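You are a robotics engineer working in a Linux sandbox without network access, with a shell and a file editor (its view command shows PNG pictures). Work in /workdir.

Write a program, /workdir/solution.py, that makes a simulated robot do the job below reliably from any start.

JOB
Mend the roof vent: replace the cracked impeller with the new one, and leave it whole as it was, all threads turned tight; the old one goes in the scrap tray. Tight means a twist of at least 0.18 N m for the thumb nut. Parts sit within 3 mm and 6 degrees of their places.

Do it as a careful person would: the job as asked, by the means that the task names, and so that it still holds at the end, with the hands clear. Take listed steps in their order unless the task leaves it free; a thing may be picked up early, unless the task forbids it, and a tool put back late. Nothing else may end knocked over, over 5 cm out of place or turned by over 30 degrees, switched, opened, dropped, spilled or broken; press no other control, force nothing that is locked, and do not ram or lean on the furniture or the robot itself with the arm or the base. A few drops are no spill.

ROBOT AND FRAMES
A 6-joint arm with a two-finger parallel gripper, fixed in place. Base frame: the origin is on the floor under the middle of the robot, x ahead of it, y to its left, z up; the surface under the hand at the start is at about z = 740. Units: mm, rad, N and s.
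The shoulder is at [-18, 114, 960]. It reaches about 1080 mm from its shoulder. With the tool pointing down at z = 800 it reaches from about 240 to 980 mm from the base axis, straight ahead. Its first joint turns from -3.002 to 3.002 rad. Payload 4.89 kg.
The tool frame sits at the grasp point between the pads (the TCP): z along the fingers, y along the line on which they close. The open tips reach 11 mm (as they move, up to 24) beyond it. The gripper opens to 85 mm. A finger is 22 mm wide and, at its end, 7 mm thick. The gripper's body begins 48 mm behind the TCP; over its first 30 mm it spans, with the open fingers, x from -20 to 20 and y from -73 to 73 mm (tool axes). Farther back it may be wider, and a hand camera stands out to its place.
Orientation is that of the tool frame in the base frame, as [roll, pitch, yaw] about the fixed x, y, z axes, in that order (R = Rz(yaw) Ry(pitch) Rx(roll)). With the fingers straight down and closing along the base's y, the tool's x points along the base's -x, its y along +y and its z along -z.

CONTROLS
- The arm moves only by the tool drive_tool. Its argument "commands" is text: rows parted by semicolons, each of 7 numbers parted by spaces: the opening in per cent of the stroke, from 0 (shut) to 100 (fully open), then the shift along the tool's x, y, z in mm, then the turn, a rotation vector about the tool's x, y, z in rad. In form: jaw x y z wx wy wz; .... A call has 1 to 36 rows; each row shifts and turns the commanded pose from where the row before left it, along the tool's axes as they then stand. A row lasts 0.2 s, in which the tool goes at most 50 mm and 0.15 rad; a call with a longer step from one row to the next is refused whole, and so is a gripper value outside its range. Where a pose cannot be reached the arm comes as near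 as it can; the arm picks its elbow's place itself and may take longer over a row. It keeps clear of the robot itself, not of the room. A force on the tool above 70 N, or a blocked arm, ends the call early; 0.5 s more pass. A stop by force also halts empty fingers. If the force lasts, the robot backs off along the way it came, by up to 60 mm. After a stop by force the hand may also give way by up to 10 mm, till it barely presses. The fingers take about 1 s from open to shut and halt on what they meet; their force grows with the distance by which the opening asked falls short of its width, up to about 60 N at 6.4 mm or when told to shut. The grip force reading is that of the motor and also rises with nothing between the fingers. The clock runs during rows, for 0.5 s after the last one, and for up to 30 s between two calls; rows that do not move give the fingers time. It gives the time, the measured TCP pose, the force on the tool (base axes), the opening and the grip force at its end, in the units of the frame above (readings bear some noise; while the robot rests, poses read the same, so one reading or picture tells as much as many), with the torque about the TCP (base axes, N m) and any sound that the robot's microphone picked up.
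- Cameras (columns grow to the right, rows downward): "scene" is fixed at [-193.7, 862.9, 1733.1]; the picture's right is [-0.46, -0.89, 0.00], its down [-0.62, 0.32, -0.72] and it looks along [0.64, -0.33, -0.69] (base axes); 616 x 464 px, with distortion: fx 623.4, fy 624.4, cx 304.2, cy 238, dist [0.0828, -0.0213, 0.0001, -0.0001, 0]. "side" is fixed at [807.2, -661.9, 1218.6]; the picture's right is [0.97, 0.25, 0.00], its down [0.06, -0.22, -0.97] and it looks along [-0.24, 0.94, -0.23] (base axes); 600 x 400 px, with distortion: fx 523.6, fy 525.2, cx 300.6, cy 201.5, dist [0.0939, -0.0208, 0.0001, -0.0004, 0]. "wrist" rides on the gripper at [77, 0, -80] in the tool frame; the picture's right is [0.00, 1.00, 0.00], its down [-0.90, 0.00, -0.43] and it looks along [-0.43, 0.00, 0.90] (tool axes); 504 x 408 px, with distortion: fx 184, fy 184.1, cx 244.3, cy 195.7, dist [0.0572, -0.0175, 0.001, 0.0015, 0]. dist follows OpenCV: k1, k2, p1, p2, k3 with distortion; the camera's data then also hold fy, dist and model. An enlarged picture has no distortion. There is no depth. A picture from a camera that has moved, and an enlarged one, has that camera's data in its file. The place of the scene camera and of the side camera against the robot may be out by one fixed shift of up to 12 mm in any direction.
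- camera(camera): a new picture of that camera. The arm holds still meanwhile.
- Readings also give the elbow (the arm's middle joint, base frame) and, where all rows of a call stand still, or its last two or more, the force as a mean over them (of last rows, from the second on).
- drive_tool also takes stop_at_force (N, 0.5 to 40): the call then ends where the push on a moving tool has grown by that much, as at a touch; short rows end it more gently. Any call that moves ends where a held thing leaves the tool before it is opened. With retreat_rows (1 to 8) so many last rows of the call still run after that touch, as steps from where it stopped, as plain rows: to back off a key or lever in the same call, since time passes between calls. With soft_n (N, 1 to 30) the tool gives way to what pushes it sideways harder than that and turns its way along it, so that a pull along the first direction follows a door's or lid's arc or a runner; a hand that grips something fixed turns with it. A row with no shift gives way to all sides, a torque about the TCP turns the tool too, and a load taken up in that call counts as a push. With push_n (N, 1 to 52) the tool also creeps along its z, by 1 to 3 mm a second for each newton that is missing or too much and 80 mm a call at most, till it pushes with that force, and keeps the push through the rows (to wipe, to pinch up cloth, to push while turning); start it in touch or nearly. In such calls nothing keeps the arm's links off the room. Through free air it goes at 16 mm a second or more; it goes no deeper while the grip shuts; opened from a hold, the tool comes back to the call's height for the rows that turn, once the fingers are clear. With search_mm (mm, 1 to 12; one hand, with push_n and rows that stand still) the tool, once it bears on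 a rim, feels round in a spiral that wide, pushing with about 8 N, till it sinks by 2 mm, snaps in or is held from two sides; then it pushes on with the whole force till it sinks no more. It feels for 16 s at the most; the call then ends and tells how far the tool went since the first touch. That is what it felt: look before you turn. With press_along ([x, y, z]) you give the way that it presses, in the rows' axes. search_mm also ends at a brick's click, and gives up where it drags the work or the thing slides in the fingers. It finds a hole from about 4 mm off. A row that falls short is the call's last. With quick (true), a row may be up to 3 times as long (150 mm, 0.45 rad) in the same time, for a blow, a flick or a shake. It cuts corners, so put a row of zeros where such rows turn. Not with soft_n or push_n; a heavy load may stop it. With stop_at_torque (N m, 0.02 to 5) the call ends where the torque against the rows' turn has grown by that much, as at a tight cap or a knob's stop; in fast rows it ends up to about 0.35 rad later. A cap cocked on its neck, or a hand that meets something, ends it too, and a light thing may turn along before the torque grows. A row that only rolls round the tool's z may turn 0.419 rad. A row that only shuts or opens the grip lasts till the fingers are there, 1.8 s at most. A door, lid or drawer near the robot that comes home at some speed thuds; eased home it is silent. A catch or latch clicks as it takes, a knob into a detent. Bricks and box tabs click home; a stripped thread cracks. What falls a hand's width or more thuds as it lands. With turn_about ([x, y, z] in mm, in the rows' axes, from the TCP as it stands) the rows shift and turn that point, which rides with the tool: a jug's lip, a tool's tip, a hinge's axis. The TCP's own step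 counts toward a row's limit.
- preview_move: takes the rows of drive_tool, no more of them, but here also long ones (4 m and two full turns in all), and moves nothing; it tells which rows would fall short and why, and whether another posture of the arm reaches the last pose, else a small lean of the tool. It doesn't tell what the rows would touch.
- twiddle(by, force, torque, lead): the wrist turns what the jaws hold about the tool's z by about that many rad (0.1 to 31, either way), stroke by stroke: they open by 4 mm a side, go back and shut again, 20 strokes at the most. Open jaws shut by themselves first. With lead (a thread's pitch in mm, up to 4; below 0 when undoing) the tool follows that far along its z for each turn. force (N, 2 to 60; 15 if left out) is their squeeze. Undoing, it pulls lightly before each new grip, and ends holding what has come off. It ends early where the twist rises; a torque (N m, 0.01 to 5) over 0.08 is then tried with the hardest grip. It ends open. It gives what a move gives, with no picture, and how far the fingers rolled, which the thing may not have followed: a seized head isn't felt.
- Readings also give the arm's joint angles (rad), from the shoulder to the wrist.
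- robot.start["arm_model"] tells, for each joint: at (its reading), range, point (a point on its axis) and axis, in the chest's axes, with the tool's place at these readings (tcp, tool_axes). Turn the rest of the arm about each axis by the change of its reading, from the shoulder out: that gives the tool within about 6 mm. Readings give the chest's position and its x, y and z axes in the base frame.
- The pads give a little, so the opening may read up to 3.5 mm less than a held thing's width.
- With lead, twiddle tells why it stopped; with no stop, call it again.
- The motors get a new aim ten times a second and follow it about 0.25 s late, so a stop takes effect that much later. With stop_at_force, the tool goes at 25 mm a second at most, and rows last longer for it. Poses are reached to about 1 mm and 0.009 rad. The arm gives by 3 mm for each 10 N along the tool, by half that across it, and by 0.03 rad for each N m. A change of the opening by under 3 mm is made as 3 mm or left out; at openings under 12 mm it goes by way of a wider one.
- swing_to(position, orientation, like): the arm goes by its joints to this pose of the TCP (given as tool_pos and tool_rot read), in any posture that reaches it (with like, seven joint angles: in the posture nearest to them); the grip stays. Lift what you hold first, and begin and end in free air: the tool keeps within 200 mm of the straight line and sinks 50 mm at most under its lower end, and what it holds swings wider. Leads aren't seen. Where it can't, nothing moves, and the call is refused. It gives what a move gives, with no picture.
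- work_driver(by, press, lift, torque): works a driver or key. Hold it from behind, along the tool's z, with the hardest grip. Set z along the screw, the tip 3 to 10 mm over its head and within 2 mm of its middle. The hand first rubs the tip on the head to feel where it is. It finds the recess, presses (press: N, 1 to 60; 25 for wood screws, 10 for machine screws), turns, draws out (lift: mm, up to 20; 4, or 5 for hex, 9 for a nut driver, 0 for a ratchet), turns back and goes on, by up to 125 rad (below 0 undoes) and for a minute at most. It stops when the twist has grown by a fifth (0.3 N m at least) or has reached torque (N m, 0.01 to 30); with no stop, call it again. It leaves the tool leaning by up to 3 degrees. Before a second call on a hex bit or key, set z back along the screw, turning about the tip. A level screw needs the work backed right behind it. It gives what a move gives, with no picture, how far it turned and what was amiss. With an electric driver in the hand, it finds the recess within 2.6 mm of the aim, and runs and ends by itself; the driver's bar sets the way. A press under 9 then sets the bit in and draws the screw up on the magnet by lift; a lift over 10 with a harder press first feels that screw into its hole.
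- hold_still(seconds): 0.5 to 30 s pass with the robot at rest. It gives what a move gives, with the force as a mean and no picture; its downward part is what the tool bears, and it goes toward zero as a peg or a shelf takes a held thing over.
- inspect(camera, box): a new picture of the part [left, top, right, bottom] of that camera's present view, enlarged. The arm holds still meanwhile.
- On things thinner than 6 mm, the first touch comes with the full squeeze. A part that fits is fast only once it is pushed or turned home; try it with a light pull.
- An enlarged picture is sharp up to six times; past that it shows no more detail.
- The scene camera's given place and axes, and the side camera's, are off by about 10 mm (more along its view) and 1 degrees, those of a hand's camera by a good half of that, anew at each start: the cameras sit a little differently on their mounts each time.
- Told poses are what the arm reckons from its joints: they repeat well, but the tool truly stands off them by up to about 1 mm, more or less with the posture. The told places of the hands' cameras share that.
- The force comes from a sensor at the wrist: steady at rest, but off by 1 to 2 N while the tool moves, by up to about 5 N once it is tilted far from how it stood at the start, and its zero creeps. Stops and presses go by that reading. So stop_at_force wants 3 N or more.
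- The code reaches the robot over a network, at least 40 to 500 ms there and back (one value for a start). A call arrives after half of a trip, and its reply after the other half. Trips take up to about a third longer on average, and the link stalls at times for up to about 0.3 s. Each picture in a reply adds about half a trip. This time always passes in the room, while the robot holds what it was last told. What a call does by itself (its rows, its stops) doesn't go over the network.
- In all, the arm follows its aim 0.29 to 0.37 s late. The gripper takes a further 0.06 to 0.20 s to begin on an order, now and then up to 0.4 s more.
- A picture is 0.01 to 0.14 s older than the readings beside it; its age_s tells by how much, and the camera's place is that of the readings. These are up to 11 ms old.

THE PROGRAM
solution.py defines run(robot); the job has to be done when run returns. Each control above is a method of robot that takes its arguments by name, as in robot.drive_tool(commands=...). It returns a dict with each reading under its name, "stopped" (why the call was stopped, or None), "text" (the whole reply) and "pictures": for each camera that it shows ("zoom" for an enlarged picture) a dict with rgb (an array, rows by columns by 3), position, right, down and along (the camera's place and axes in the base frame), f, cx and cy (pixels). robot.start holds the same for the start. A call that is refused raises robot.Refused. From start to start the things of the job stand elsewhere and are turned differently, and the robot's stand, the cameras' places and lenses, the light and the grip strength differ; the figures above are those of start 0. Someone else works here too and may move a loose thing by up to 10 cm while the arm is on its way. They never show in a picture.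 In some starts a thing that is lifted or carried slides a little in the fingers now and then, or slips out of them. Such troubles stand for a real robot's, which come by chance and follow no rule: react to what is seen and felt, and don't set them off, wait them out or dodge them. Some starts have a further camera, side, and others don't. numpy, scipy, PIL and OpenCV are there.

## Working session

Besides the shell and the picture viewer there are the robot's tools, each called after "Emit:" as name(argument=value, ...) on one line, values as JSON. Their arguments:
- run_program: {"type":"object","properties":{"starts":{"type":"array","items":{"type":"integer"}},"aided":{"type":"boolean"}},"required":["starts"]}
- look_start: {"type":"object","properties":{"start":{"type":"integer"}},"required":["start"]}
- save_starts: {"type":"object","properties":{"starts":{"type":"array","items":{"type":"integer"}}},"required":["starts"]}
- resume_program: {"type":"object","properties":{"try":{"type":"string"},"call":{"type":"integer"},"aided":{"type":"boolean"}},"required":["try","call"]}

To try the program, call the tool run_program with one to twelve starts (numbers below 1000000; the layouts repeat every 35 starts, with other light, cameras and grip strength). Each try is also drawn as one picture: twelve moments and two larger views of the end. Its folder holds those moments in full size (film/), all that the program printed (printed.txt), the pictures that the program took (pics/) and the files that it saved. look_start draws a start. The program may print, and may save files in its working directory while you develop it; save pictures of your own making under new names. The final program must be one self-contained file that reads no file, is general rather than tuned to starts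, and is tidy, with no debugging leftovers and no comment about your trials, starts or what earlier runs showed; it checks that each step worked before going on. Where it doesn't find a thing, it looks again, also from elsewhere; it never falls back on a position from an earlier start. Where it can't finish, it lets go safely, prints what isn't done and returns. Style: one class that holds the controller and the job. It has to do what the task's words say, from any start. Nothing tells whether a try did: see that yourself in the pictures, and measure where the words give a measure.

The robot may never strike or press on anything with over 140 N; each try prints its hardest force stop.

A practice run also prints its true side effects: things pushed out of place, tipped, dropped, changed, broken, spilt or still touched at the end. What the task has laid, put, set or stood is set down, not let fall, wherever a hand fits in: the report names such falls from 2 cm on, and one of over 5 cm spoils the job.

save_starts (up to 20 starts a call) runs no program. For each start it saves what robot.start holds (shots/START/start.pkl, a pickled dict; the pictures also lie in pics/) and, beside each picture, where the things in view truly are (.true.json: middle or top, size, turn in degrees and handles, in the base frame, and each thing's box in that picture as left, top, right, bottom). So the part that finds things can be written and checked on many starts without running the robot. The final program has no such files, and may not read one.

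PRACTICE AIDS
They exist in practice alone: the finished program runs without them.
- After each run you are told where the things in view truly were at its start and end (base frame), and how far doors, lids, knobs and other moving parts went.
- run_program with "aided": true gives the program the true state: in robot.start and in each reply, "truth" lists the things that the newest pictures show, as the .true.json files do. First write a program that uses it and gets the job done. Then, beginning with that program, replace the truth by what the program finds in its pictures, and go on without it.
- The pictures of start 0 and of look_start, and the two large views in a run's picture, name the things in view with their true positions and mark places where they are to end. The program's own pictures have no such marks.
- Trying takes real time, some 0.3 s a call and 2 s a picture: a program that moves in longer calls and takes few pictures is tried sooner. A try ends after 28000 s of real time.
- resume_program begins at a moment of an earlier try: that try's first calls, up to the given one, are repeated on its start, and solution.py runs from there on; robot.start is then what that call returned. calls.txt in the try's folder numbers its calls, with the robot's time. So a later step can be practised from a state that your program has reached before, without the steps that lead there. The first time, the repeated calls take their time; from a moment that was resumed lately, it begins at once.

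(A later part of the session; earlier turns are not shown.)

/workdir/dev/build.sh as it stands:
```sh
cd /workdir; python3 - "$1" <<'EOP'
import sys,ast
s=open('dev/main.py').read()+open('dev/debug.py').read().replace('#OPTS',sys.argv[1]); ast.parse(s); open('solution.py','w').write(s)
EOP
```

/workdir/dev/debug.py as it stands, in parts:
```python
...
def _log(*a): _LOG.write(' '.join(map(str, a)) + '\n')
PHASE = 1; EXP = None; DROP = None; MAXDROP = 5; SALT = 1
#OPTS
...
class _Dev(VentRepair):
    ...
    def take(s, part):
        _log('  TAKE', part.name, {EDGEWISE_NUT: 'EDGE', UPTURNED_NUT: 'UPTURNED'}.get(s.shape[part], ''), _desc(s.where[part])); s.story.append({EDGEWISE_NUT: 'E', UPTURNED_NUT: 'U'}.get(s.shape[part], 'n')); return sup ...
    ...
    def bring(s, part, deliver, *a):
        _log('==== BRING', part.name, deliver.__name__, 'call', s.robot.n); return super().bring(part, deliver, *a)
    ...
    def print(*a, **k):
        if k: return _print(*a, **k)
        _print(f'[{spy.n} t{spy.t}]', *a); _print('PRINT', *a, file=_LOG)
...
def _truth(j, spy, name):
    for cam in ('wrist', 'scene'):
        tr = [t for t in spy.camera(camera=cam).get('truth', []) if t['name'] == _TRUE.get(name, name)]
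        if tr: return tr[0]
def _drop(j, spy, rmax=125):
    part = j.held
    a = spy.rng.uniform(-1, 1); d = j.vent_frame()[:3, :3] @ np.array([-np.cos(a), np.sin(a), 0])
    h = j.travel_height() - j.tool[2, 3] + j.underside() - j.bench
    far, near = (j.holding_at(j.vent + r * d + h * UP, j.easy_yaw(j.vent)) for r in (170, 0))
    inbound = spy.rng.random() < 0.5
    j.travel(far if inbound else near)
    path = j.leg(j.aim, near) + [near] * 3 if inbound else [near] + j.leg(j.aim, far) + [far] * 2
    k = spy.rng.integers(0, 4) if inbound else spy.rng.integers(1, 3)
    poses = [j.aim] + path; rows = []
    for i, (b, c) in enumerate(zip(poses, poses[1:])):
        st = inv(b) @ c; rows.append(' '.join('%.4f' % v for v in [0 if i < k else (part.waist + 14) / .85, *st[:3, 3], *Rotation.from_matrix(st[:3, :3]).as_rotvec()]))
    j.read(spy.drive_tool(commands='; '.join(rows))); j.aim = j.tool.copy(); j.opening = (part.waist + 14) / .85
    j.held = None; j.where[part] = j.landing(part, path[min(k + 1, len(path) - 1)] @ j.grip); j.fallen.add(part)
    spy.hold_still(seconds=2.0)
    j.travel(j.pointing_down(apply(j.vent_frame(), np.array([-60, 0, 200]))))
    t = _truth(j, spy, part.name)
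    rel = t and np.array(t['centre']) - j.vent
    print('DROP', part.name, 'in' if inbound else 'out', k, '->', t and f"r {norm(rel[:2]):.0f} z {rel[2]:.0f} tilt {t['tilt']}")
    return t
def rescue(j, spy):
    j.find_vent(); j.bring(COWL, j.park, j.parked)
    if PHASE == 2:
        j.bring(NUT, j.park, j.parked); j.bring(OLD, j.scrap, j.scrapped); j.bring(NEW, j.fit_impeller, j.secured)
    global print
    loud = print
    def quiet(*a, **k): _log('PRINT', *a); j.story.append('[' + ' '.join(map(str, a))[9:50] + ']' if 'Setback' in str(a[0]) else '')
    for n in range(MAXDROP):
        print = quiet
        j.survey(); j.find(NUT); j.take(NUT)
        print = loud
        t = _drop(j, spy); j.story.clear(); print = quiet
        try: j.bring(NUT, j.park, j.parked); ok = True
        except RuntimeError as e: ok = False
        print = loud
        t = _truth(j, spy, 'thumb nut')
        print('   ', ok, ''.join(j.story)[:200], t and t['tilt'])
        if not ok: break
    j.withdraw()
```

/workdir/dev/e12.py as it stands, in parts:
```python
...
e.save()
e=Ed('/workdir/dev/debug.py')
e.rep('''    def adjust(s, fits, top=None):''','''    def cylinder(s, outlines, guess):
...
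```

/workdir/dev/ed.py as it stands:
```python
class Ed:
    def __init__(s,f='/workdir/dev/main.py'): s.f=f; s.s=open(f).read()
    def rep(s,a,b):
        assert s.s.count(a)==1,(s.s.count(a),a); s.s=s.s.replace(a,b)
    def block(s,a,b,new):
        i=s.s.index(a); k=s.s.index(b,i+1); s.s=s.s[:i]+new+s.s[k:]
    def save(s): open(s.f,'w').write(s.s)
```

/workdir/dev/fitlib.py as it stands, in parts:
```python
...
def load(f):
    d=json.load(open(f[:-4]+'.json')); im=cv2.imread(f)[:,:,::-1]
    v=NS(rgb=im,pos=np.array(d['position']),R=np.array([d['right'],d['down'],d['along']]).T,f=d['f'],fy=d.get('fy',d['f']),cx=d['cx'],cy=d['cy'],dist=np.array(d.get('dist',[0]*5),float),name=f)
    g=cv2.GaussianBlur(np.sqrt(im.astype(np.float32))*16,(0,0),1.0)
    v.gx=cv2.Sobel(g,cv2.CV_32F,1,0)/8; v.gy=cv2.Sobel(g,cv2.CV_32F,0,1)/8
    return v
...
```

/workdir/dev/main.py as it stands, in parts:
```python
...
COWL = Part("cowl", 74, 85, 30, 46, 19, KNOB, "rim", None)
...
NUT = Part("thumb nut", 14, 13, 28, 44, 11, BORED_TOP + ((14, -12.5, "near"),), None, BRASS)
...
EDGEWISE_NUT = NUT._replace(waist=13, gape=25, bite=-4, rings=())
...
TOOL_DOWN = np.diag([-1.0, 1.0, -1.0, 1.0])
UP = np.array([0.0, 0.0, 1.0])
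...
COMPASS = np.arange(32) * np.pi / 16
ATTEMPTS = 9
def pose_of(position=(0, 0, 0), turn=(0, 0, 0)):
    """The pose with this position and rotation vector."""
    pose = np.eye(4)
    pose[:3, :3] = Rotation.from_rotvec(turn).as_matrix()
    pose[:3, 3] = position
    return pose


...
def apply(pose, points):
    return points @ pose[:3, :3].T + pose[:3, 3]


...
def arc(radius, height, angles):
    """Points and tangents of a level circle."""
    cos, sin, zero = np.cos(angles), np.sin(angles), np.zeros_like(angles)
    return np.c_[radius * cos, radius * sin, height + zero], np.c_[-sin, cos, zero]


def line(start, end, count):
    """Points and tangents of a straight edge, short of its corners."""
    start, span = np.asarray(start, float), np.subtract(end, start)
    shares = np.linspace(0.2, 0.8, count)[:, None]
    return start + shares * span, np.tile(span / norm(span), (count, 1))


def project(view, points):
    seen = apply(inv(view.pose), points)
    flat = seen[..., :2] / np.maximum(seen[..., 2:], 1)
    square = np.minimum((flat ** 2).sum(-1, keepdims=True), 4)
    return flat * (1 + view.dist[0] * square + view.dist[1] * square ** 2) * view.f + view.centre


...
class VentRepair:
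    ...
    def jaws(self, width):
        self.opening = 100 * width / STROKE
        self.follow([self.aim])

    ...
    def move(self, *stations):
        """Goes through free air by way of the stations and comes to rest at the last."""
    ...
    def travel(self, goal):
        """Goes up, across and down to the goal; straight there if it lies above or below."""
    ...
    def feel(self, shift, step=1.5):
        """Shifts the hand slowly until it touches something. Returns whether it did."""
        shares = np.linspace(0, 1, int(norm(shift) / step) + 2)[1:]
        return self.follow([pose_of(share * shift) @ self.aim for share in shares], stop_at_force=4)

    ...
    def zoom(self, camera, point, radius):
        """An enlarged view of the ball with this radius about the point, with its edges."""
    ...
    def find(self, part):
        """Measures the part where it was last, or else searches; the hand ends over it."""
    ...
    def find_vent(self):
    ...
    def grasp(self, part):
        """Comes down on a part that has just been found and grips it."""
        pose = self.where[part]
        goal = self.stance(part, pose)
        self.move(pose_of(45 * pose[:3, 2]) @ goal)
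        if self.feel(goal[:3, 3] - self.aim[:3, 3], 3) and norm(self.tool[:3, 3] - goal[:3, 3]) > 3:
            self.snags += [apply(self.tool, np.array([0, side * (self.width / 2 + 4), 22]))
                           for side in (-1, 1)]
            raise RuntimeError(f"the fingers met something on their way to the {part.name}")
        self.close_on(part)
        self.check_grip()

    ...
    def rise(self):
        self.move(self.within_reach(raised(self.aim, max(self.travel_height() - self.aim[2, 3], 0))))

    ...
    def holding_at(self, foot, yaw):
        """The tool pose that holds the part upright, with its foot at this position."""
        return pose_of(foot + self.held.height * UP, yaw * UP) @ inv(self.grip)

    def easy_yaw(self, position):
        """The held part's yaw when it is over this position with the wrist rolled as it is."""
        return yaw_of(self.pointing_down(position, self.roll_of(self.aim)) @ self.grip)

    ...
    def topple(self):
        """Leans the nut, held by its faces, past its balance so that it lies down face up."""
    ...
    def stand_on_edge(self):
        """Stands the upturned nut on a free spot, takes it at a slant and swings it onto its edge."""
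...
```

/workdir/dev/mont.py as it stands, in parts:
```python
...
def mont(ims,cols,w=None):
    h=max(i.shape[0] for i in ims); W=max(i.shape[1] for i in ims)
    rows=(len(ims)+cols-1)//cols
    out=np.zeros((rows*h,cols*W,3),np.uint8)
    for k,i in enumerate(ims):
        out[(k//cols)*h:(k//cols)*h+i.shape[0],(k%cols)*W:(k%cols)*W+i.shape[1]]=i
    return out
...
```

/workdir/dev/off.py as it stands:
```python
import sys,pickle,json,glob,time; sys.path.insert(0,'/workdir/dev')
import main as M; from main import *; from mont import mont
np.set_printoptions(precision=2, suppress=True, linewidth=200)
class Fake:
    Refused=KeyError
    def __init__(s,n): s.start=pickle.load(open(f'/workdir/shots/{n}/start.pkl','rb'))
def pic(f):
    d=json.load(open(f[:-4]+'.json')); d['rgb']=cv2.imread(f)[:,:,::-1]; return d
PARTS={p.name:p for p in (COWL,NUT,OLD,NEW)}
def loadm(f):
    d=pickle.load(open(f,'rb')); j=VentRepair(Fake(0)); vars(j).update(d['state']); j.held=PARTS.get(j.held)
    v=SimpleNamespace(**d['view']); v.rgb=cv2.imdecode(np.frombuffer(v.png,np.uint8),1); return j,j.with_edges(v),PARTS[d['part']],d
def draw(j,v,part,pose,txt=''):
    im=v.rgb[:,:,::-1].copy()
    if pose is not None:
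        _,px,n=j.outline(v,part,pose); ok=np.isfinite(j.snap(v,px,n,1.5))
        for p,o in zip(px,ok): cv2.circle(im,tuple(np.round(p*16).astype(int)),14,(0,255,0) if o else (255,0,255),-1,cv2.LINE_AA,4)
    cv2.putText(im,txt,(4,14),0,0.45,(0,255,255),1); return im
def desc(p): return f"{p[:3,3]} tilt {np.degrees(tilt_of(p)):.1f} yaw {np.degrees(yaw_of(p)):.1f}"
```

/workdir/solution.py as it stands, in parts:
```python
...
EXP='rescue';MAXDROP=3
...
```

```bash
cd /workdir/dev; cat > vc.py <<'EOF'
from off import *
# usage: vc.py cols run n1 n2 ...
ims=[]
for a in sys.argv[2:]:
    if '_' in a: run=a; continue
    d=pickle.load(open(f'/workdir/runs/{run}/c{int(a):03d}.pkl','rb'))
    mid,axis,mis=d['result']; t=np.cross(UP,axis); p=pose_of(mid,t*np.arccos(axis[2])/norm(t))
    print(run,a,mid-d['vent'],axis,round(mis,2),d['truth'] and (d['truth']['centre']-d['vent'],d['truth']['tilt']))
    for v,reach in d['views']:
        v=SimpleNamespace(**v); im=cv2.imdecode(np.frombuffer(v.png,np.uint8),1)[:,:,::-1].copy()
        for z in (-6.5,6.5): cv2.polylines(im,[project(v,apply(p,arc(14,z,COMPASS)[0])).astype(np.int32)],True,(0,255,0),1)
        ims.append(cv2.resize(im,None,fx=.6,fy=.6,interpolation=cv2.INTER_AREA))
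cv2.imwrite('/tmp/a.png',mont(ims,int(sys.argv[1])))
EOF
ls ../runs/027_start125/c*.pkl | head -1; python3 vc.py 4 027_start126 18 027_start125 $(ls ../runs/027_start125/c*.pkl | head -1 | sed 's/.*c0*//;s/.pkl//')
```

```text
../runs/027_start125/c018.pkl
027_start126 18 [-16.   -38.43  49.28] [0.16 0.98 0.15] 0.41 (array([-15.24, -38.22,  49.8 ]), 79)
027_start125 18 [-31.93  -8.22  25.57] [0.03 0.78 0.63] 0.79 (array([-32.33,  -6.55,  23.  ]), 180)
```

View /tmp/a.png

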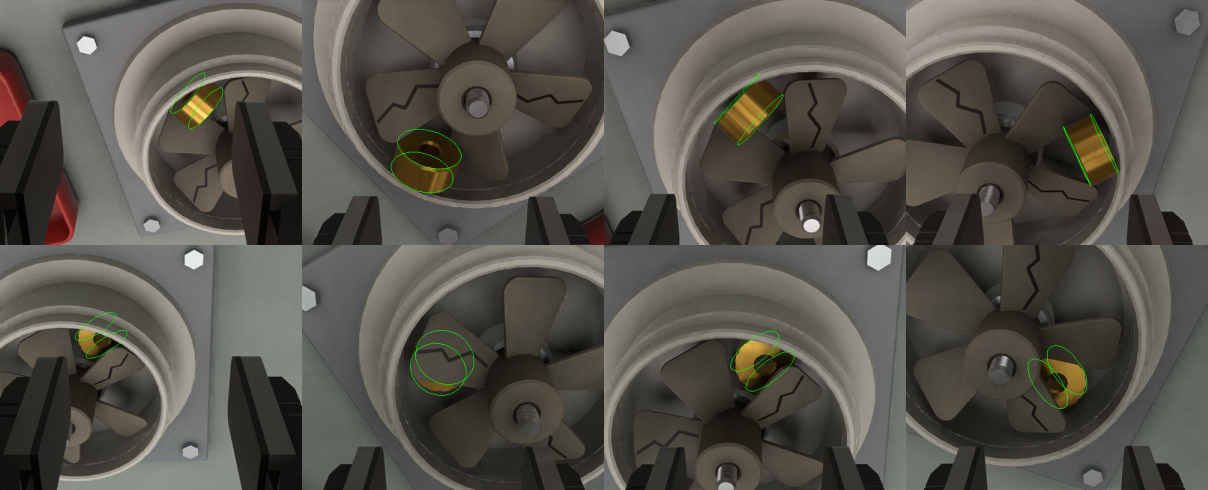

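```bash
cd /workdir/dev; python3 - <<'EOF'
from ed import Ed
e=Ed()
e.rep('''        if self.feel(goal[:3, 3] - self.aim[:3, 3], 3) and norm(self.tool[:3, 3] - goal[:3, 3]) > 3:
''','''        touched = self.feel(goal[:3, 3] - self.aim[:3, 3], 3)
        leeway = 8 if self.shape[part] == EDGEWISE_NUT else 3
        if touched and norm(self.tool[:3, 3] - goal[:3, 3]) > leeway:
''')
e.save()
e=Ed('/workdir/dev/debug.py')
e.s+='''def flip(j, spy):
    j.find_vent(); j.bring(COWL, j.park, j.parked); j.bring(NUT, j.park, j.parked)
    def tr():
        t = _truth(j, spy, 'thumb nut'); return t and (np.round(t['centre'] - j.vent).tolist(), t['tilt'])
    j.take(NUT); j.stand_on_edge(); j.rise(); print('edge', tr())
    j.find(NUT); j.take(NUT); j.topple(); j.rise(); print('toppled', tr()); j.story.clear()
    j.bring(NUT, j.park, j.parked); print(''.join(j.story), tr())
'''
e.save()
EOF
sh build.sh "EXP='flip'"
```

```text
(no output)
```

Emit:
run_program(starts=[128,129,130], aided=true)

```text
start 128: the program ran to its end; ended at 521 s after 242 calls; force stops 0; side effects: none; picture: runs/028_start128/film.png
truly, at the start (base frame, mm): new impeller middle [432.0, 525.0, 759.0], turned 85.0 degrees; vent cowl middle [598.0, 647.0, 831.0], turned -45.0 degrees; cracked impeller middle [598.0, 646.0, 795.0], turned -45.0 degrees; scrap top [725.0, 506.0, 744.0], turned -45.0 degrees
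truly, at the end (base frame, mm): new impeller middle [432.0, 525.0, 759.0], turned 85.0 degrees; thumb nut middle [439.0, 747.0, 747.0], turned -177.0 degrees; vent cowl middle [543.0, 380.0, 782.0], turned -61.0 degrees; cracked impeller middle [598.0, 646.0, 795.0], turned -45.0 degrees; scrap top [725.0, 506.0, 744.0], turned -45.0 degrees; leaflet middle [813.0, 790.0, 873.0], turned -39.0 degrees; scrap tray middle [725.0, 506.0, 755.0], turned -45.0 degrees
[148 t300.4] edge ([-228.0, 9.0, 14.0], 90)
[170 t354.5] toppled None
[184 t384.3] Setback: the fingers missed the thumb nut
[194 t402.9] Taking the thumb nut again
[226 t483.5] Taking the thumb nut again
[242 t520.2] UUE ([-158.0, 101.0, 7.0], 0)

start 129: the program ran to its end; ended at 533 s after 231 calls; force stops 0; side effects: none; picture: runs/028_start129/film.png
truly, at the start (base frame, mm): new impeller middle [571.0, 699.0, 759.0], turned 153.0 degrees; vent cowl middle [704.0, 541.0, 831.0], turned -45.0 degrees; cracked impeller middle [705.0, 540.0, 795.0], turned -45.0 degrees; scrap top [831.0, 400.0, 744.0], turned -45.0 degrees
truly, at the end (base frame, mm): new impeller middle [571.0, 699.0, 759.0], turned 153.0 degrees; thumb nut middle [517.0, 601.0, 747.0], turned 58.0 degrees; vent cowl middle [532.0, 389.0, 782.0], turned -49.0 degrees; cracked impeller middle [705.0, 540.0, 795.0], turned -45.0 degrees; scrap top [831.0, 400.0, 744.0], turned -45.0 degrees; scrap tray middle [831.0, 400.0, 755.0], turned -45.0 degrees; leaflet middle [922.0, 717.0, 873.0], turned -36.0 degrees
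[151 t325.0] edge ([-33.0, -243.0, 14.0], 90)
[173 t385.9] toppled None
[215 t492.7] Taking the thumb nut again
[231 t530.8] UE ([-186.0, 59.0, 7.0], 0)

start 130: the program ran to its end; ended at 591 s after 288 calls; force stops 0; side effects: none; picture: runs/028_start130/film.png
truly, at the start (base frame, mm): new impeller middle [469.0, 824.0, 759.0], turned -63.0 degrees; vent cowl middle [598.0, 647.0, 831.0], turned -45.0 degrees; cracked impeller middle [598.0, 646.0, 795.0], turned -45.0 degrees; scrap top [725.0, 506.0, 744.0], turned -45.0 degrees
truly, at the end (base frame, mm): new impeller middle [522.0, 785.0, 759.0], turned -62.0 degrees; thumb nut middle [428.0, 711.0, 747.0], turned -53.0 degrees; vent cowl middle [462.0, 459.0, 782.0], turned -50.0 degrees; cracked impeller middle [598.0, 646.0, 795.0], turned -45.0 degrees; scrap top [725.0, 506.0, 744.0], turned -45.0 degrees; scrap tray middle [725.0, 506.0, 755.0], turned -45.0 degrees; leaflet middle [791.0, 819.0, 873.0], turned -29.0 degrees
[149 t280.0] edge ([-192.0, -49.0, 14.0], 90)
[171 t329.9] toppled None
[211 t419.7] Taking the thumb nut again
[215 t428.2] Setback: the thumb nut slipped out of the fingers
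[223 t443.9] Taking the thumb nut again
[253 t513.6] Taking the thumb nut again
[257 t521.8] Setback: the thumb nut slipped out of the fingers
[270 t551.9] Taking the thumb nut again
[288 t589.5] UEUEE ([-169.0, 64.0, 7.0], 0)
```

```bash
cd /workdir/dev; wc -l main.py; python3 -c "import main"; ls ../runs | tail -4; grep -E "TAKE|PRINT|CYL" ../runs/028_start128/log.txt | cut -c1-150; sh build.sh "EXP='rescue';MAXDROP=3;SALT=2"
```

```text
1323 main.py
027_start127
028_start128
028_start129
028_start130
  TAKE cowl  [597.3  646.27 872.81] tilt 0.1 yaw -0.0
  TAKE thumb nut  [597.4  646.43 826.24] tilt 0.0 yaw 0.0
  TAKE thumb nut  [445.3  721.83 752.9 ] tilt 0.0 yaw 0.0
PRINT edge ([-228.0, 9.0, 14.0], 90)
  CYL#23 157 views 4 mid [-226.79    7.93   11.92] tilt 85 misfit 0.48 TRUE [-228.41    8.59   14.1 ] tilt 90
  TAKE thumb nut EDGE [370.62 654.34 751.82] tilt 4.9 yaw -83.6
PRINT toppled None
  TAKE thumb nut UPTURNED [397.54 652.42 752.94] tilt 0.0 yaw 0.0
PRINT Setback: the fingers missed the thumb nut
PRINT Taking the thumb nut again
  TAKE thumb nut UPTURNED [387.67 721.2  752.87] tilt 0.0 yaw 0.0
  CYL#38 223 views 4 mid [-283.49  -25.42   11.78] tilt 87 misfit 0.59 TRUE [-283.41  -25.41   14.1 ] tilt 90
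PRINT Taking the thumb nut again
  TAKE thumb nut EDGE [313.93 620.99 751.68] tilt 3.4 yaw 11.9
PRINT UUE ([-158.0, 101.0, 7.0], 0)
```

View /workdir/runs/028_start129/film.png

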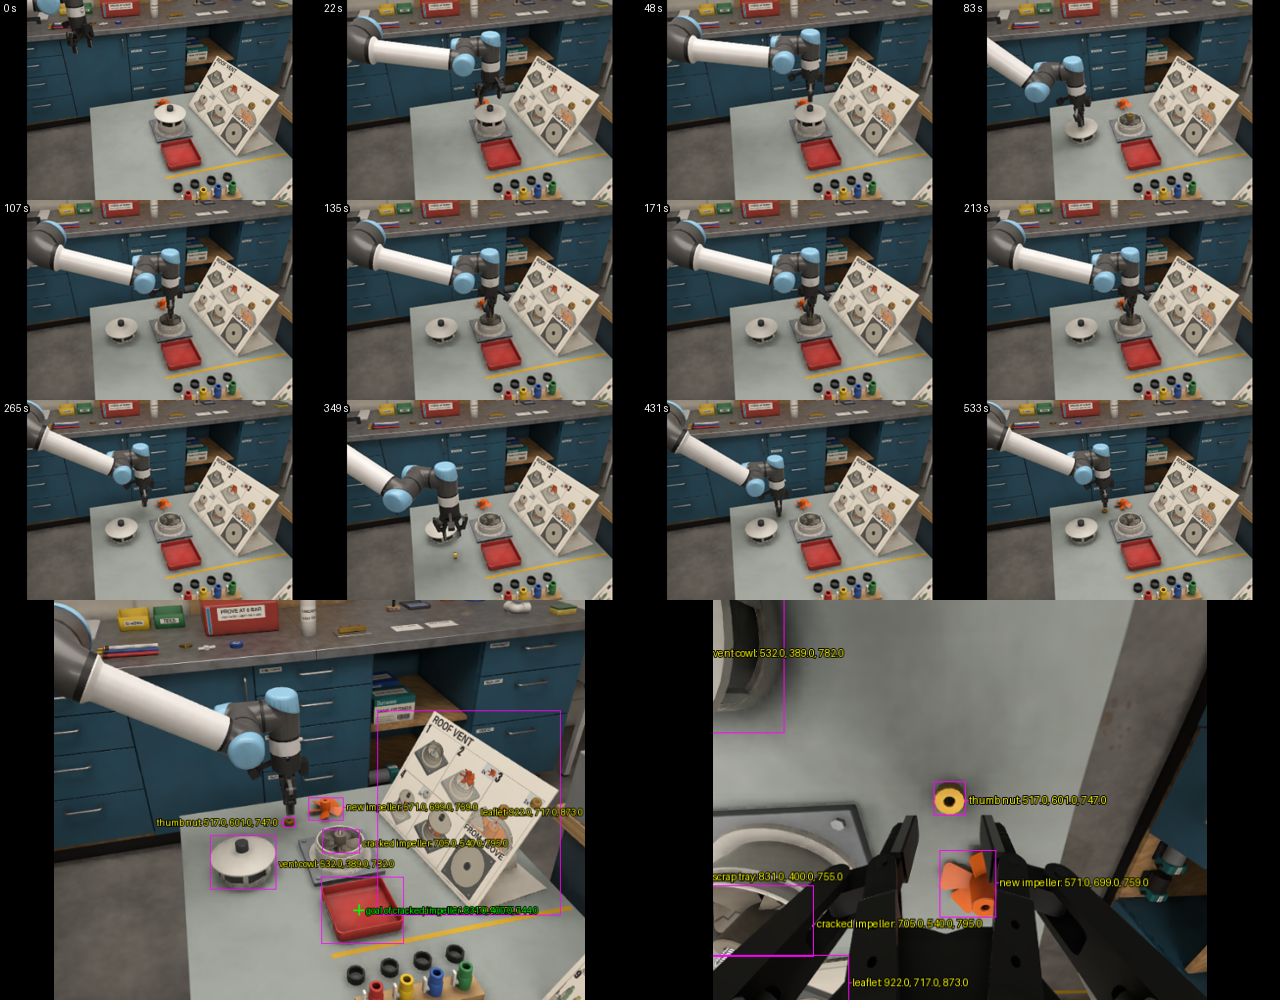

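```bash
cd /workdir/dev; python3 - <<'EOF'
from ed import Ed
e=Ed('/workdir/dev/debug.py')
e.rep("    poses = [j.aim] + path; rows = []\n","""    if STATIC:
        r = spy.rng.uniform(*STATIC); j.move(j.holding_at(j.vent + r * d + h * UP, j.easy_yaw(j.vent))); path = [j.aim] * 3; k = 0
    poses = [j.aim] + path; rows = []
""")
e.rep("PHASE = 1;","STATIC = None; PHASE = 1;")
e.rep("    j.travel(far if inbound else near)\n","    if not STATIC: j.travel(far if inbound else near)\n    else: j.rise()\n")
e.rep("        try: j.bring(NUT, j.park, j.parked); ok = True","        if not t or t['centre'][2] < 700: break\n        try: j.bring(NUT, j.park, j.parked); ok = True")
e.rep("    print('DROP', part.name, 'in' if inbound else 'out', k, '->'","    print('DROP', part.name, round(r) if STATIC else ('in' if inbound else 'out', k), '->'")
e.rep("#OPTS","#OPTS\nif EXP: ATTEMPTS = 6")
e.save()
EOF
sh build.sh "EXP='rescue';MAXDROP=4;SALT=2;STATIC=(20,50)"
```

```text
(no output)
```

Emit:
run_program(starts=[131,132,133,134,135,136,137,138,139,140], aided=true)

```text
start 131: the program ran to its end; ended at 498 s after 232 calls; force stops 0; side effects: none; picture: runs/029_start131/film.png
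truly, at the start (base frame, mm): new impeller middle [526.0, 637.0, 759.0], turned 75.0 degrees; vent cowl middle [668.0, 506.0, 831.0], turned -45.0 degrees; cracked impeller middle [669.0, 505.0, 795.0], turned -45.0 degrees; scrap top [795.0, 364.0, 744.0], turned -45.0 degrees
truly, at the end (base frame, mm): new impeller middle [526.0, 637.0, 759.0], turned 75.0 degrees; thumb nut middle [634.0, 509.0, 771.0], turned -149.0 degrees; vent cowl middle [517.0, 333.0, 782.0], turned -53.0 degrees; cracked impeller middle [669.0, 504.0, 795.0], turned -66.0 degrees; scrap top [795.0, 364.0, 744.0], turned -45.0 degrees; scrap tray middle [795.0, 364.0, 755.0], turned -45.0 degrees; leaflet middle [813.0, 719.0, 873.0], turned -30.0 degrees
[124 t241.4] DROP thumb nut 22 -> r 33 z 31 tilt 90
[230 t494.0]     False E[the fingers met something on their way to]E[the fingers met something on their way to]E[the fingers met something on their way to]E[the fingers met something on their way to]E[the fingers met someth 90

start 132: the program ran to its end; ended at 513 s after 230 calls; force stops 0; side effects: none; picture: runs/029_start132/film.png
truly, at the start (base frame, mm): new impeller middle [521.0, 760.0, 759.0], turned 81.0 degrees; vent cowl middle [668.0, 647.0, 831.0], turned -45.0 degrees; cracked impeller middle [669.0, 646.0, 795.0], turned -45.0 degrees; scrap top [795.0, 506.0, 744.0], turned -45.0 degrees
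truly, at the end (base frame, mm): new impeller middle [521.0, 760.0, 759.0], turned 81.0 degrees; thumb nut middle [638.0, 647.0, 771.0], turned 85.0 degrees; vent cowl middle [541.0, 455.0, 782.0], turned -51.0 degrees; cracked impeller middle [670.0, 646.0, 795.0], turned -44.0 degrees; scrap top [795.0, 506.0, 744.0], turned -45.0 degrees; scrap tray middle [795.0, 506.0, 755.0], turned -45.0 degrees; leaflet middle [853.0, 808.0, 873.0], turned -37.0 degrees; lock collar middle [863.0, 354.0, 748.0], turned -45.0 degrees
[122 t243.6] DROP thumb nut 38 -> r 30 z 31 tilt 90
[228 t506.5]     False E[the fingers met something on their way to]E[the fingers met something on their way to]E[the fingers met something on their way to]E[the fingers met something on their way to]E[the fingers met someth 90

start 133: the program ran to its end; ended at 719 s after 332 calls; force stops 0; side effects: none; picture: runs/029_start133/film.png
truly, at the start (base frame, mm): new impeller middle [604.0, 624.0, 759.0], turned -9.0 degrees; vent cowl middle [703.0, 541.0, 831.0], turned -45.0 degrees; cracked impeller middle [704.0, 540.0, 795.0], turned -45.0 degrees; scrap top [831.0, 400.0, 744.0], turned -45.0 degrees
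truly, at the end (base frame, mm): new impeller middle [604.0, 624.0, 759.0], turned -9.0 degrees; thumb nut middle [676.0, 550.0, 771.0], turned 58.0 degrees; vent cowl middle [560.0, 361.0, 782.0], turned -53.0 degrees; cracked impeller middle [704.0, 540.0, 795.0], turned -62.0 degrees; scrap top [831.0, 400.0, 744.0], turned -45.0 degrees; scrap tray middle [831.0, 400.0, 755.0], turned -45.0 degrees; leaflet middle [897.0, 717.0, 873.0], turned -46.0 degrees
[127 t254.8] DROP thumb nut 39 -> r 38 z 48 tilt 74
[158 t327.2]     True E 0
[173 t357.6] DROP thumb nut 26 -> r 29 z 31 tilt 90
[330 t714.4]     False E[the fingers met something on their way to]E[the fingers met something on their way to]E[the fingers met something on their way to]E[the fingers met something on their way to]E[the fingers met someth 90

start 134: the program ran to its end; ended at 585 s after 244 calls; force stops 0; side effects: none; picture: runs/029_start134/film.png
truly, at the start (base frame, mm): new impeller middle [376.0, 518.0, 759.0], turned -133.0 degrees; vent cowl middle [562.0, 541.0, 831.0], turned -45.0 degrees; cracked impeller middle [563.0, 540.0, 795.0], turned -45.0 degrees; scrap top [689.0, 400.0, 744.0], turned -45.0 degrees
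truly, at the end (base frame, mm): new impeller middle [376.0, 518.0, 759.0], turned -133.0 degrees; thumb nut middle [429.0, 668.0, 746.0], turned 174.0 degrees; vent cowl middle [439.0, 345.0, 782.0], turned -54.0 degrees; cracked impeller middle [563.0, 540.0, 795.0], turned -41.0 degrees; scrap top [689.0, 400.0, 744.0], turned -45.0 degrees; scrap tray middle [689.0, 400.0, 755.0], turned -45.0 degrees; lock collar middle [757.0, 247.0, 748.0], turned -45.0 degrees
[125 t256.2] DROP thumb nut 38 -> r 42 z 50 tilt 71
[242 t577.9]     False E[the fingers missed the thumb nut]E[the fingers missed the thumb nut]E[the fingers missed the thumb nut]E[the fingers missed the thumb nut]E[the thumb nut slipped out of the fingers]E 180

start 135: the program ran to its end; ended at 258 s after 133 calls; force stops 0; side effects: none; picture: runs/029_start135/film.png
truly, at the start (base frame, mm): new impeller middle [418.0, 589.0, 759.0], turned 79.0 degrees; vent cowl middle [633.0, 541.0, 831.0], turned -45.0 degrees; cracked impeller middle [634.0, 540.0, 795.0], turned -45.0 degrees; scrap top [760.0, 400.0, 744.0], turned -45.0 degrees
truly, at the end (base frame, mm): 
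[131 t253.1] DROP thumb nut 38 -> None

start 136: the program ran to its end; ended at 432 s after 223 calls; force stops 0; side effects: none; picture: runs/029_start136/film.png
truly, at the start (base frame, mm): new impeller middle [410.0, 533.0, 759.0], turned -128.0 degrees; thumb nut middle [562.0, 612.0, 821.0], turned -45.0 degrees; vent cowl middle [562.0, 612.0, 831.0], turned -45.0 degrees; cracked impeller middle [563.0, 611.0, 795.0], turned -45.0 degrees; scrap top [689.0, 470.0, 744.0], turned -45.0 degrees
truly, at the end (base frame, mm): 
[127 t228.3] DROP thumb nut 44 -> r 44 z 50 tilt 83
[205 t401.4]     True EUE 0
[221 t428.4] DROP thumb nut 34 -> None

start 137: the program ran to its end; ended at 314 s after 180 calls; force stops 0; side effects: none; picture: runs/029_start137/film.png
truly, at the start (base frame, mm): new impeller middle [467.0, 646.0, 759.0], turned 117.0 degrees; vent cowl middle [668.0, 576.0, 831.0], turned -45.0 degrees; cracked impeller middle [669.0, 575.0, 795.0], turned -45.0 degrees; scrap top [795.0, 435.0, 744.0], turned -45.0 degrees
truly, at the end (base frame, mm): new impeller middle [467.0, 646.0, 759.0], turned 117.0 degrees; thumb nut middle [635.0, 560.0, 792.0], turned -72.0 degrees; vent cowl middle [544.0, 381.0, 782.0], turned -54.0 degrees; cracked impeller middle [669.0, 575.0, 795.0], turned -47.0 degrees; scrap top [795.0, 435.0, 744.0], turned -45.0 degrees; scrap tray middle [795.0, 435.0, 755.0], turned -45.0 degrees
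[129 t225.7] DROP thumb nut 45 -> r 36 z 52 tilt 142
[176 t304.5]     False U[the fingers met something on their way to]U[the fingers met something on their way to]U[the fingers met something on their way to]U[the fingers met something on their way to]U[the fingers met someth 142

start 138: the program ran to its end; ended at 732 s after 340 calls; force stops 0; side effects: none; picture: runs/029_start138/film.png
truly, at the start (base frame, mm): new impeller middle [438.0, 734.0, 759.0], turned 28.0 degrees; vent cowl middle [598.0, 647.0, 831.0], turned -45.0 degrees; cracked impeller middle [598.0, 646.0, 795.0], turned -45.0 degrees; scrap top [725.0, 506.0, 744.0], turned -45.0 degrees
truly, at the end (base frame, mm): new impeller middle [438.0, 734.0, 759.0], turned 28.0 degrees; thumb nut middle [565.0, 657.0, 772.0], turned -172.0 degrees; vent cowl middle [499.0, 431.0, 782.0], turned -54.0 degrees; cracked impeller middle [599.0, 648.0, 795.0], turned 4.0 degrees; scrap top [725.0, 506.0, 744.0], turned -45.0 degrees; scrap tray middle [725.0, 506.0, 755.0], turned -45.0 degrees; lock collar middle [792.0, 354.0, 748.0], turned -45.0 degrees; leaflet middle [796.0, 810.0, 873.0], turned -28.0 degrees
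[124 t230.2] DROP thumb nut 35 -> r 39 z 49 tilt 70
[217 t438.6]     True E[the fingers missed the thumb nut]EUE 0
[232 t465.1] DROP thumb nut 48 -> r 34 z 33 tilt 122
[338 t726.7]     False E[the fingers met something on their way to]E[the fingers met something on their way to]E[the fingers met something on their way to]E[the fingers met something on their way to]E[the fingers met someth 122

start 139: the program ran to its end; ended at 478 s after 236 calls; force stops 0; side effects: none; picture: runs/029_start139/film.png
truly, at the start (base frame, mm): new impeller middle [488.0, 707.0, 759.0], turned 69.0 degrees; vent cowl middle [597.0, 577.0, 831.0], turned -45.0 degrees; cracked impeller middle [598.0, 576.0, 795.0], turned -45.0 degrees; scrap top [725.0, 435.0, 744.0], turned -45.0 degrees; red valve middle [851.0, 229.0, 779.0], turned -45.0 degrees; lock collar middle [792.0, 283.0, 748.0], turned -45.0 degrees; yellow valve middle [889.0, 268.0, 779.0], turned -45.0 degrees
truly, at the end (base frame, mm): new impeller middle [488.0, 707.0, 759.0], turned 69.0 degrees; thumb nut middle [558.0, 573.0, 771.0], turned 80.0 degrees; vent cowl middle [462.0, 388.0, 782.0], turned -52.0 degrees; cracked impeller middle [598.0, 576.0, 795.0], turned -46.0 degrees; scrap top [725.0, 435.0, 744.0], turned -45.0 degrees; scrap tray middle [725.0, 435.0, 755.0], turned -45.0 degrees; leaflet middle [705.0, 767.0, 873.0], turned -40.0 degrees; lock collar middle [792.0, 283.0, 748.0], turned -45.0 degrees
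[128 t230.2] DROP thumb nut 33 -> r 41 z 30 tilt 120
[234 t471.8]     False E[the fingers met something on their way to]E[the fingers met something on their way to]E[the fingers met something on their way to]E[the fingers met something on their way to]E[the fingers met someth 120

start 140: the program ran to its end; ended at 535 s after 236 calls; force stops 0; side effects: none; picture: runs/029_start140/film.png
truly, at the start (base frame, mm): new impeller middle [461.0, 475.0, 759.0], turned -95.0 degrees; vent cowl middle [597.0, 577.0, 831.0], turned -45.0 degrees; cracked impeller middle [598.0, 576.0, 795.0], turned -45.0 degrees; scrap top [725.0, 435.0, 744.0], turned -45.0 degrees
truly, at the end (base frame, mm): new impeller middle [461.0, 475.0, 759.0], turned -95.0 degrees; thumb nut middle [568.0, 555.0, 772.0], turned -70.0 degrees; vent cowl middle [542.0, 313.0, 782.0], turned -62.0 degrees; cracked impeller middle [598.0, 576.0, 795.0], turned -20.0 degrees; scrap top [725.0, 435.0, 744.0], turned -45.0 degrees; scrap tray middle [725.0, 435.0, 755.0], turned -45.0 degrees; leaflet middle [789.0, 722.0, 873.0], turned -51.0 degrees; lock collar middle [792.0, 283.0, 748.0], turned -45.0 degrees
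[128 t258.3] DROP thumb nut 40 -> r 37 z 32 tilt 60
[234 t529.8]     False E[the fingers met something on their way to]E[the fingers met something on their way to]E[the fingers met something on their way to]E[the fingers met something on their way to]E[the fingers met someth 59
```

```bash
cd /workdir/dev; python3 - <<'EOF'
from ed import Ed
e=Ed('/workdir/dev/debug.py')
e.s+='''def profile(j, spy):
    cam = 'side' if 'side' in j.lenses else 'scene'
    eye = j.lenses[cam].pose[:3, 3]; p = j.tool[:3, 3].copy(); p[2] = 1000
    d = p - eye; yaw = np.arctan2(d[1], d[0])
    for n, (w, turn) in enumerate(((25, 0), (38, 0), (25, np.pi / 2))):
        j.jaws(w); j.move(pose_of(p, (yaw + turn) * UP) @ TOOL_DOWN)
        v = j.zoom(cam, p + 20 * UP, 70); im = v.rgb[:, :, ::-1].copy()
        _pk.dump(dict(view={k: x for k, x in vars(v).items() if k not in ('tensor', 'field')}, tool=j.tool, width=j.width), open(f'p{n}.pkl', 'wb'))
'''
e.save()
EOF
sh build.sh "EXP='profile'"; grep -n "MATCH" ../runs/023_start24/log.txt | cut -c1-110 | sed -n '18,30p'
```

```text
150:  MATCH#18 142 cracked impeller wrist held=True guess [702.77 540.93 814.03] -> q 0.69 n 149 [702.74 541.5
158:  MATCH#19 149 cracked impeller wrist held=True guess [830.65 397.44 781.33] -> q 0.89 n 174 [830.62 397.0
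164:  MATCH#20 154 cracked impeller wrist held=False guess [830.62 397.02 781.06] -> q 0.84 n 217 [830.85 397.
172:  MATCH#21 162 new impeller wrist held=False guess [571.21 677.2  777.7 ] -> q 0.88 n 217 [571.89 696.99 7
174:  MATCH#22 164 new impeller wrist held=False guess [571.89 696.99 778.43] -> q 0.81 n 224 [571.86 698.23 7
178:  MATCH#23 168 new impeller wrist held=False guess [571.86 698.23 777.25] -> q 0.91 n 223 [571.32 698.47 7
182:  MATCH#24 172 new impeller wrist held=True guess [571.32 698.47 777.56] -> q 0.92 n 171 [571.19 698.6  77
186:  MATCH#25 175 new impeller wrist held=True guess [703.17 541.55 826.52] -> q 0.94 n 172 [703.01 541.5  82
191:  MATCH#26 179 new impeller wrist held=True guess [703.46 541.54 859.79] -> q 0.92 n 171 [703.43 541.61 85
199:  MATCH#27 186 new impeller wrist held=False guess [702.47 540.52 813.52] -> q 0.85 n 209 [702.63 540.92 8
206:  MATCH#28 192 thumb nut wrist held=False guess [522.64 591.6  752.67] -> q 0.87 n 135 [522.35 591.45 752.
210:  MATCH#29 196 thumb nut wrist held=True guess [522.35 591.45 752.68] -> q 0.92 n 135 [521.98 591.89 752.9
214:  MATCH#30 199 thumb nut wrist held=True guess [703.07 540.85 834.51] -> q 0.87 n 131 [703.01 541.19 834.3
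```

Emit:
run_program(starts=[0], aided=true)

```text
start 0: the program ran to its end; ended at 18 s after 9 calls; force stops 0; side effects: none; picture: runs/030_start0/film.png
truly, at the start (base frame, mm): new impeller middle [462.0, 475.0, 759.0], turned -95.0 degrees; vent cowl middle [598.0, 576.0, 831.0], turned -45.0 degrees; cracked impeller middle [598.0, 575.0, 795.0], turned -45.0 degrees; scrap top [725.0, 435.0, 744.0], turned -45.0 degrees; scrap tray middle [725.0, 435.0, 755.0], turned -45.0 degrees
truly, at the end (base frame, mm): new impeller middle [462.0, 475.0, 759.0], turned -95.0 degrees; vent cowl middle [598.0, 576.0, 831.0], turned -45.0 degrees; cracked impeller middle [598.0, 575.0, 795.0], turned -45.0 degrees; scrap top [725.0, 435.0, 744.0], turned -45.0 degrees; scrap tray middle [725.0, 435.0, 755.0], turned -45.0 degrees; lock collar middle [792.0, 283.0, 748.0], turned -45.0 degrees
```

```bash
cd /workdir/dev; python3 - <<'EOF'
from off import *
ims=[]
for n in range(3):
    d=pickle.load(open(f'/workdir/runs/030_start0/p{n}.pkl','rb')); v=SimpleNamespace(**d['view']); im=v.rgb[:,:,::-1].copy()
    im=(255*(im/255.)**0.6).astype(np.uint8)
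    # 10 mm scale
    a=project(v,apply(d['tool'],np.array([[0,0,0],[0,0,10.]]))); s=norm(a[1]-a[0]); print(s,im.shape)
    for k in range(0,im.shape[0],1):
        pass
    for k in np.arange(0,im.shape[0],s): cv2.line(im,(0,int(k)),(12,int(k)),(0,255,255),1)
    for k in np.arange(0,im.shape[1],s): cv2.line(im,(int(k),im.shape[0]-12),(int(k),im.shape[0]),(0,255,255),1)
    ims.append(im[:,80:-80])
j,v,p,d=loadm('/workdir/runs/023_start24/m025.pkl')
cv2.imwrite('/tmp/a.png',np.hstack(ims))
import os
fs=sorted(glob.glob('/workdir/runs/023_start24/pics/*')); print([os.path.basename(f) for f in fs if 'wrist' in f and f.endswith('png')])
EOF
```

```text
27.733856502289637 (396, 600, 3)
27.734930156553236 (396, 600, 3)
27.751374219475856 (396, 600, 3)
['000_wrist.png', '031_wrist.png', '059_wrist.png', '165_wrist.png', '170_wrist.png', '179_wrist.png', '189_wrist.png', '192_wrist.png', '195_wrist.png', '227_wrist.png', '304_wrist.png']
```

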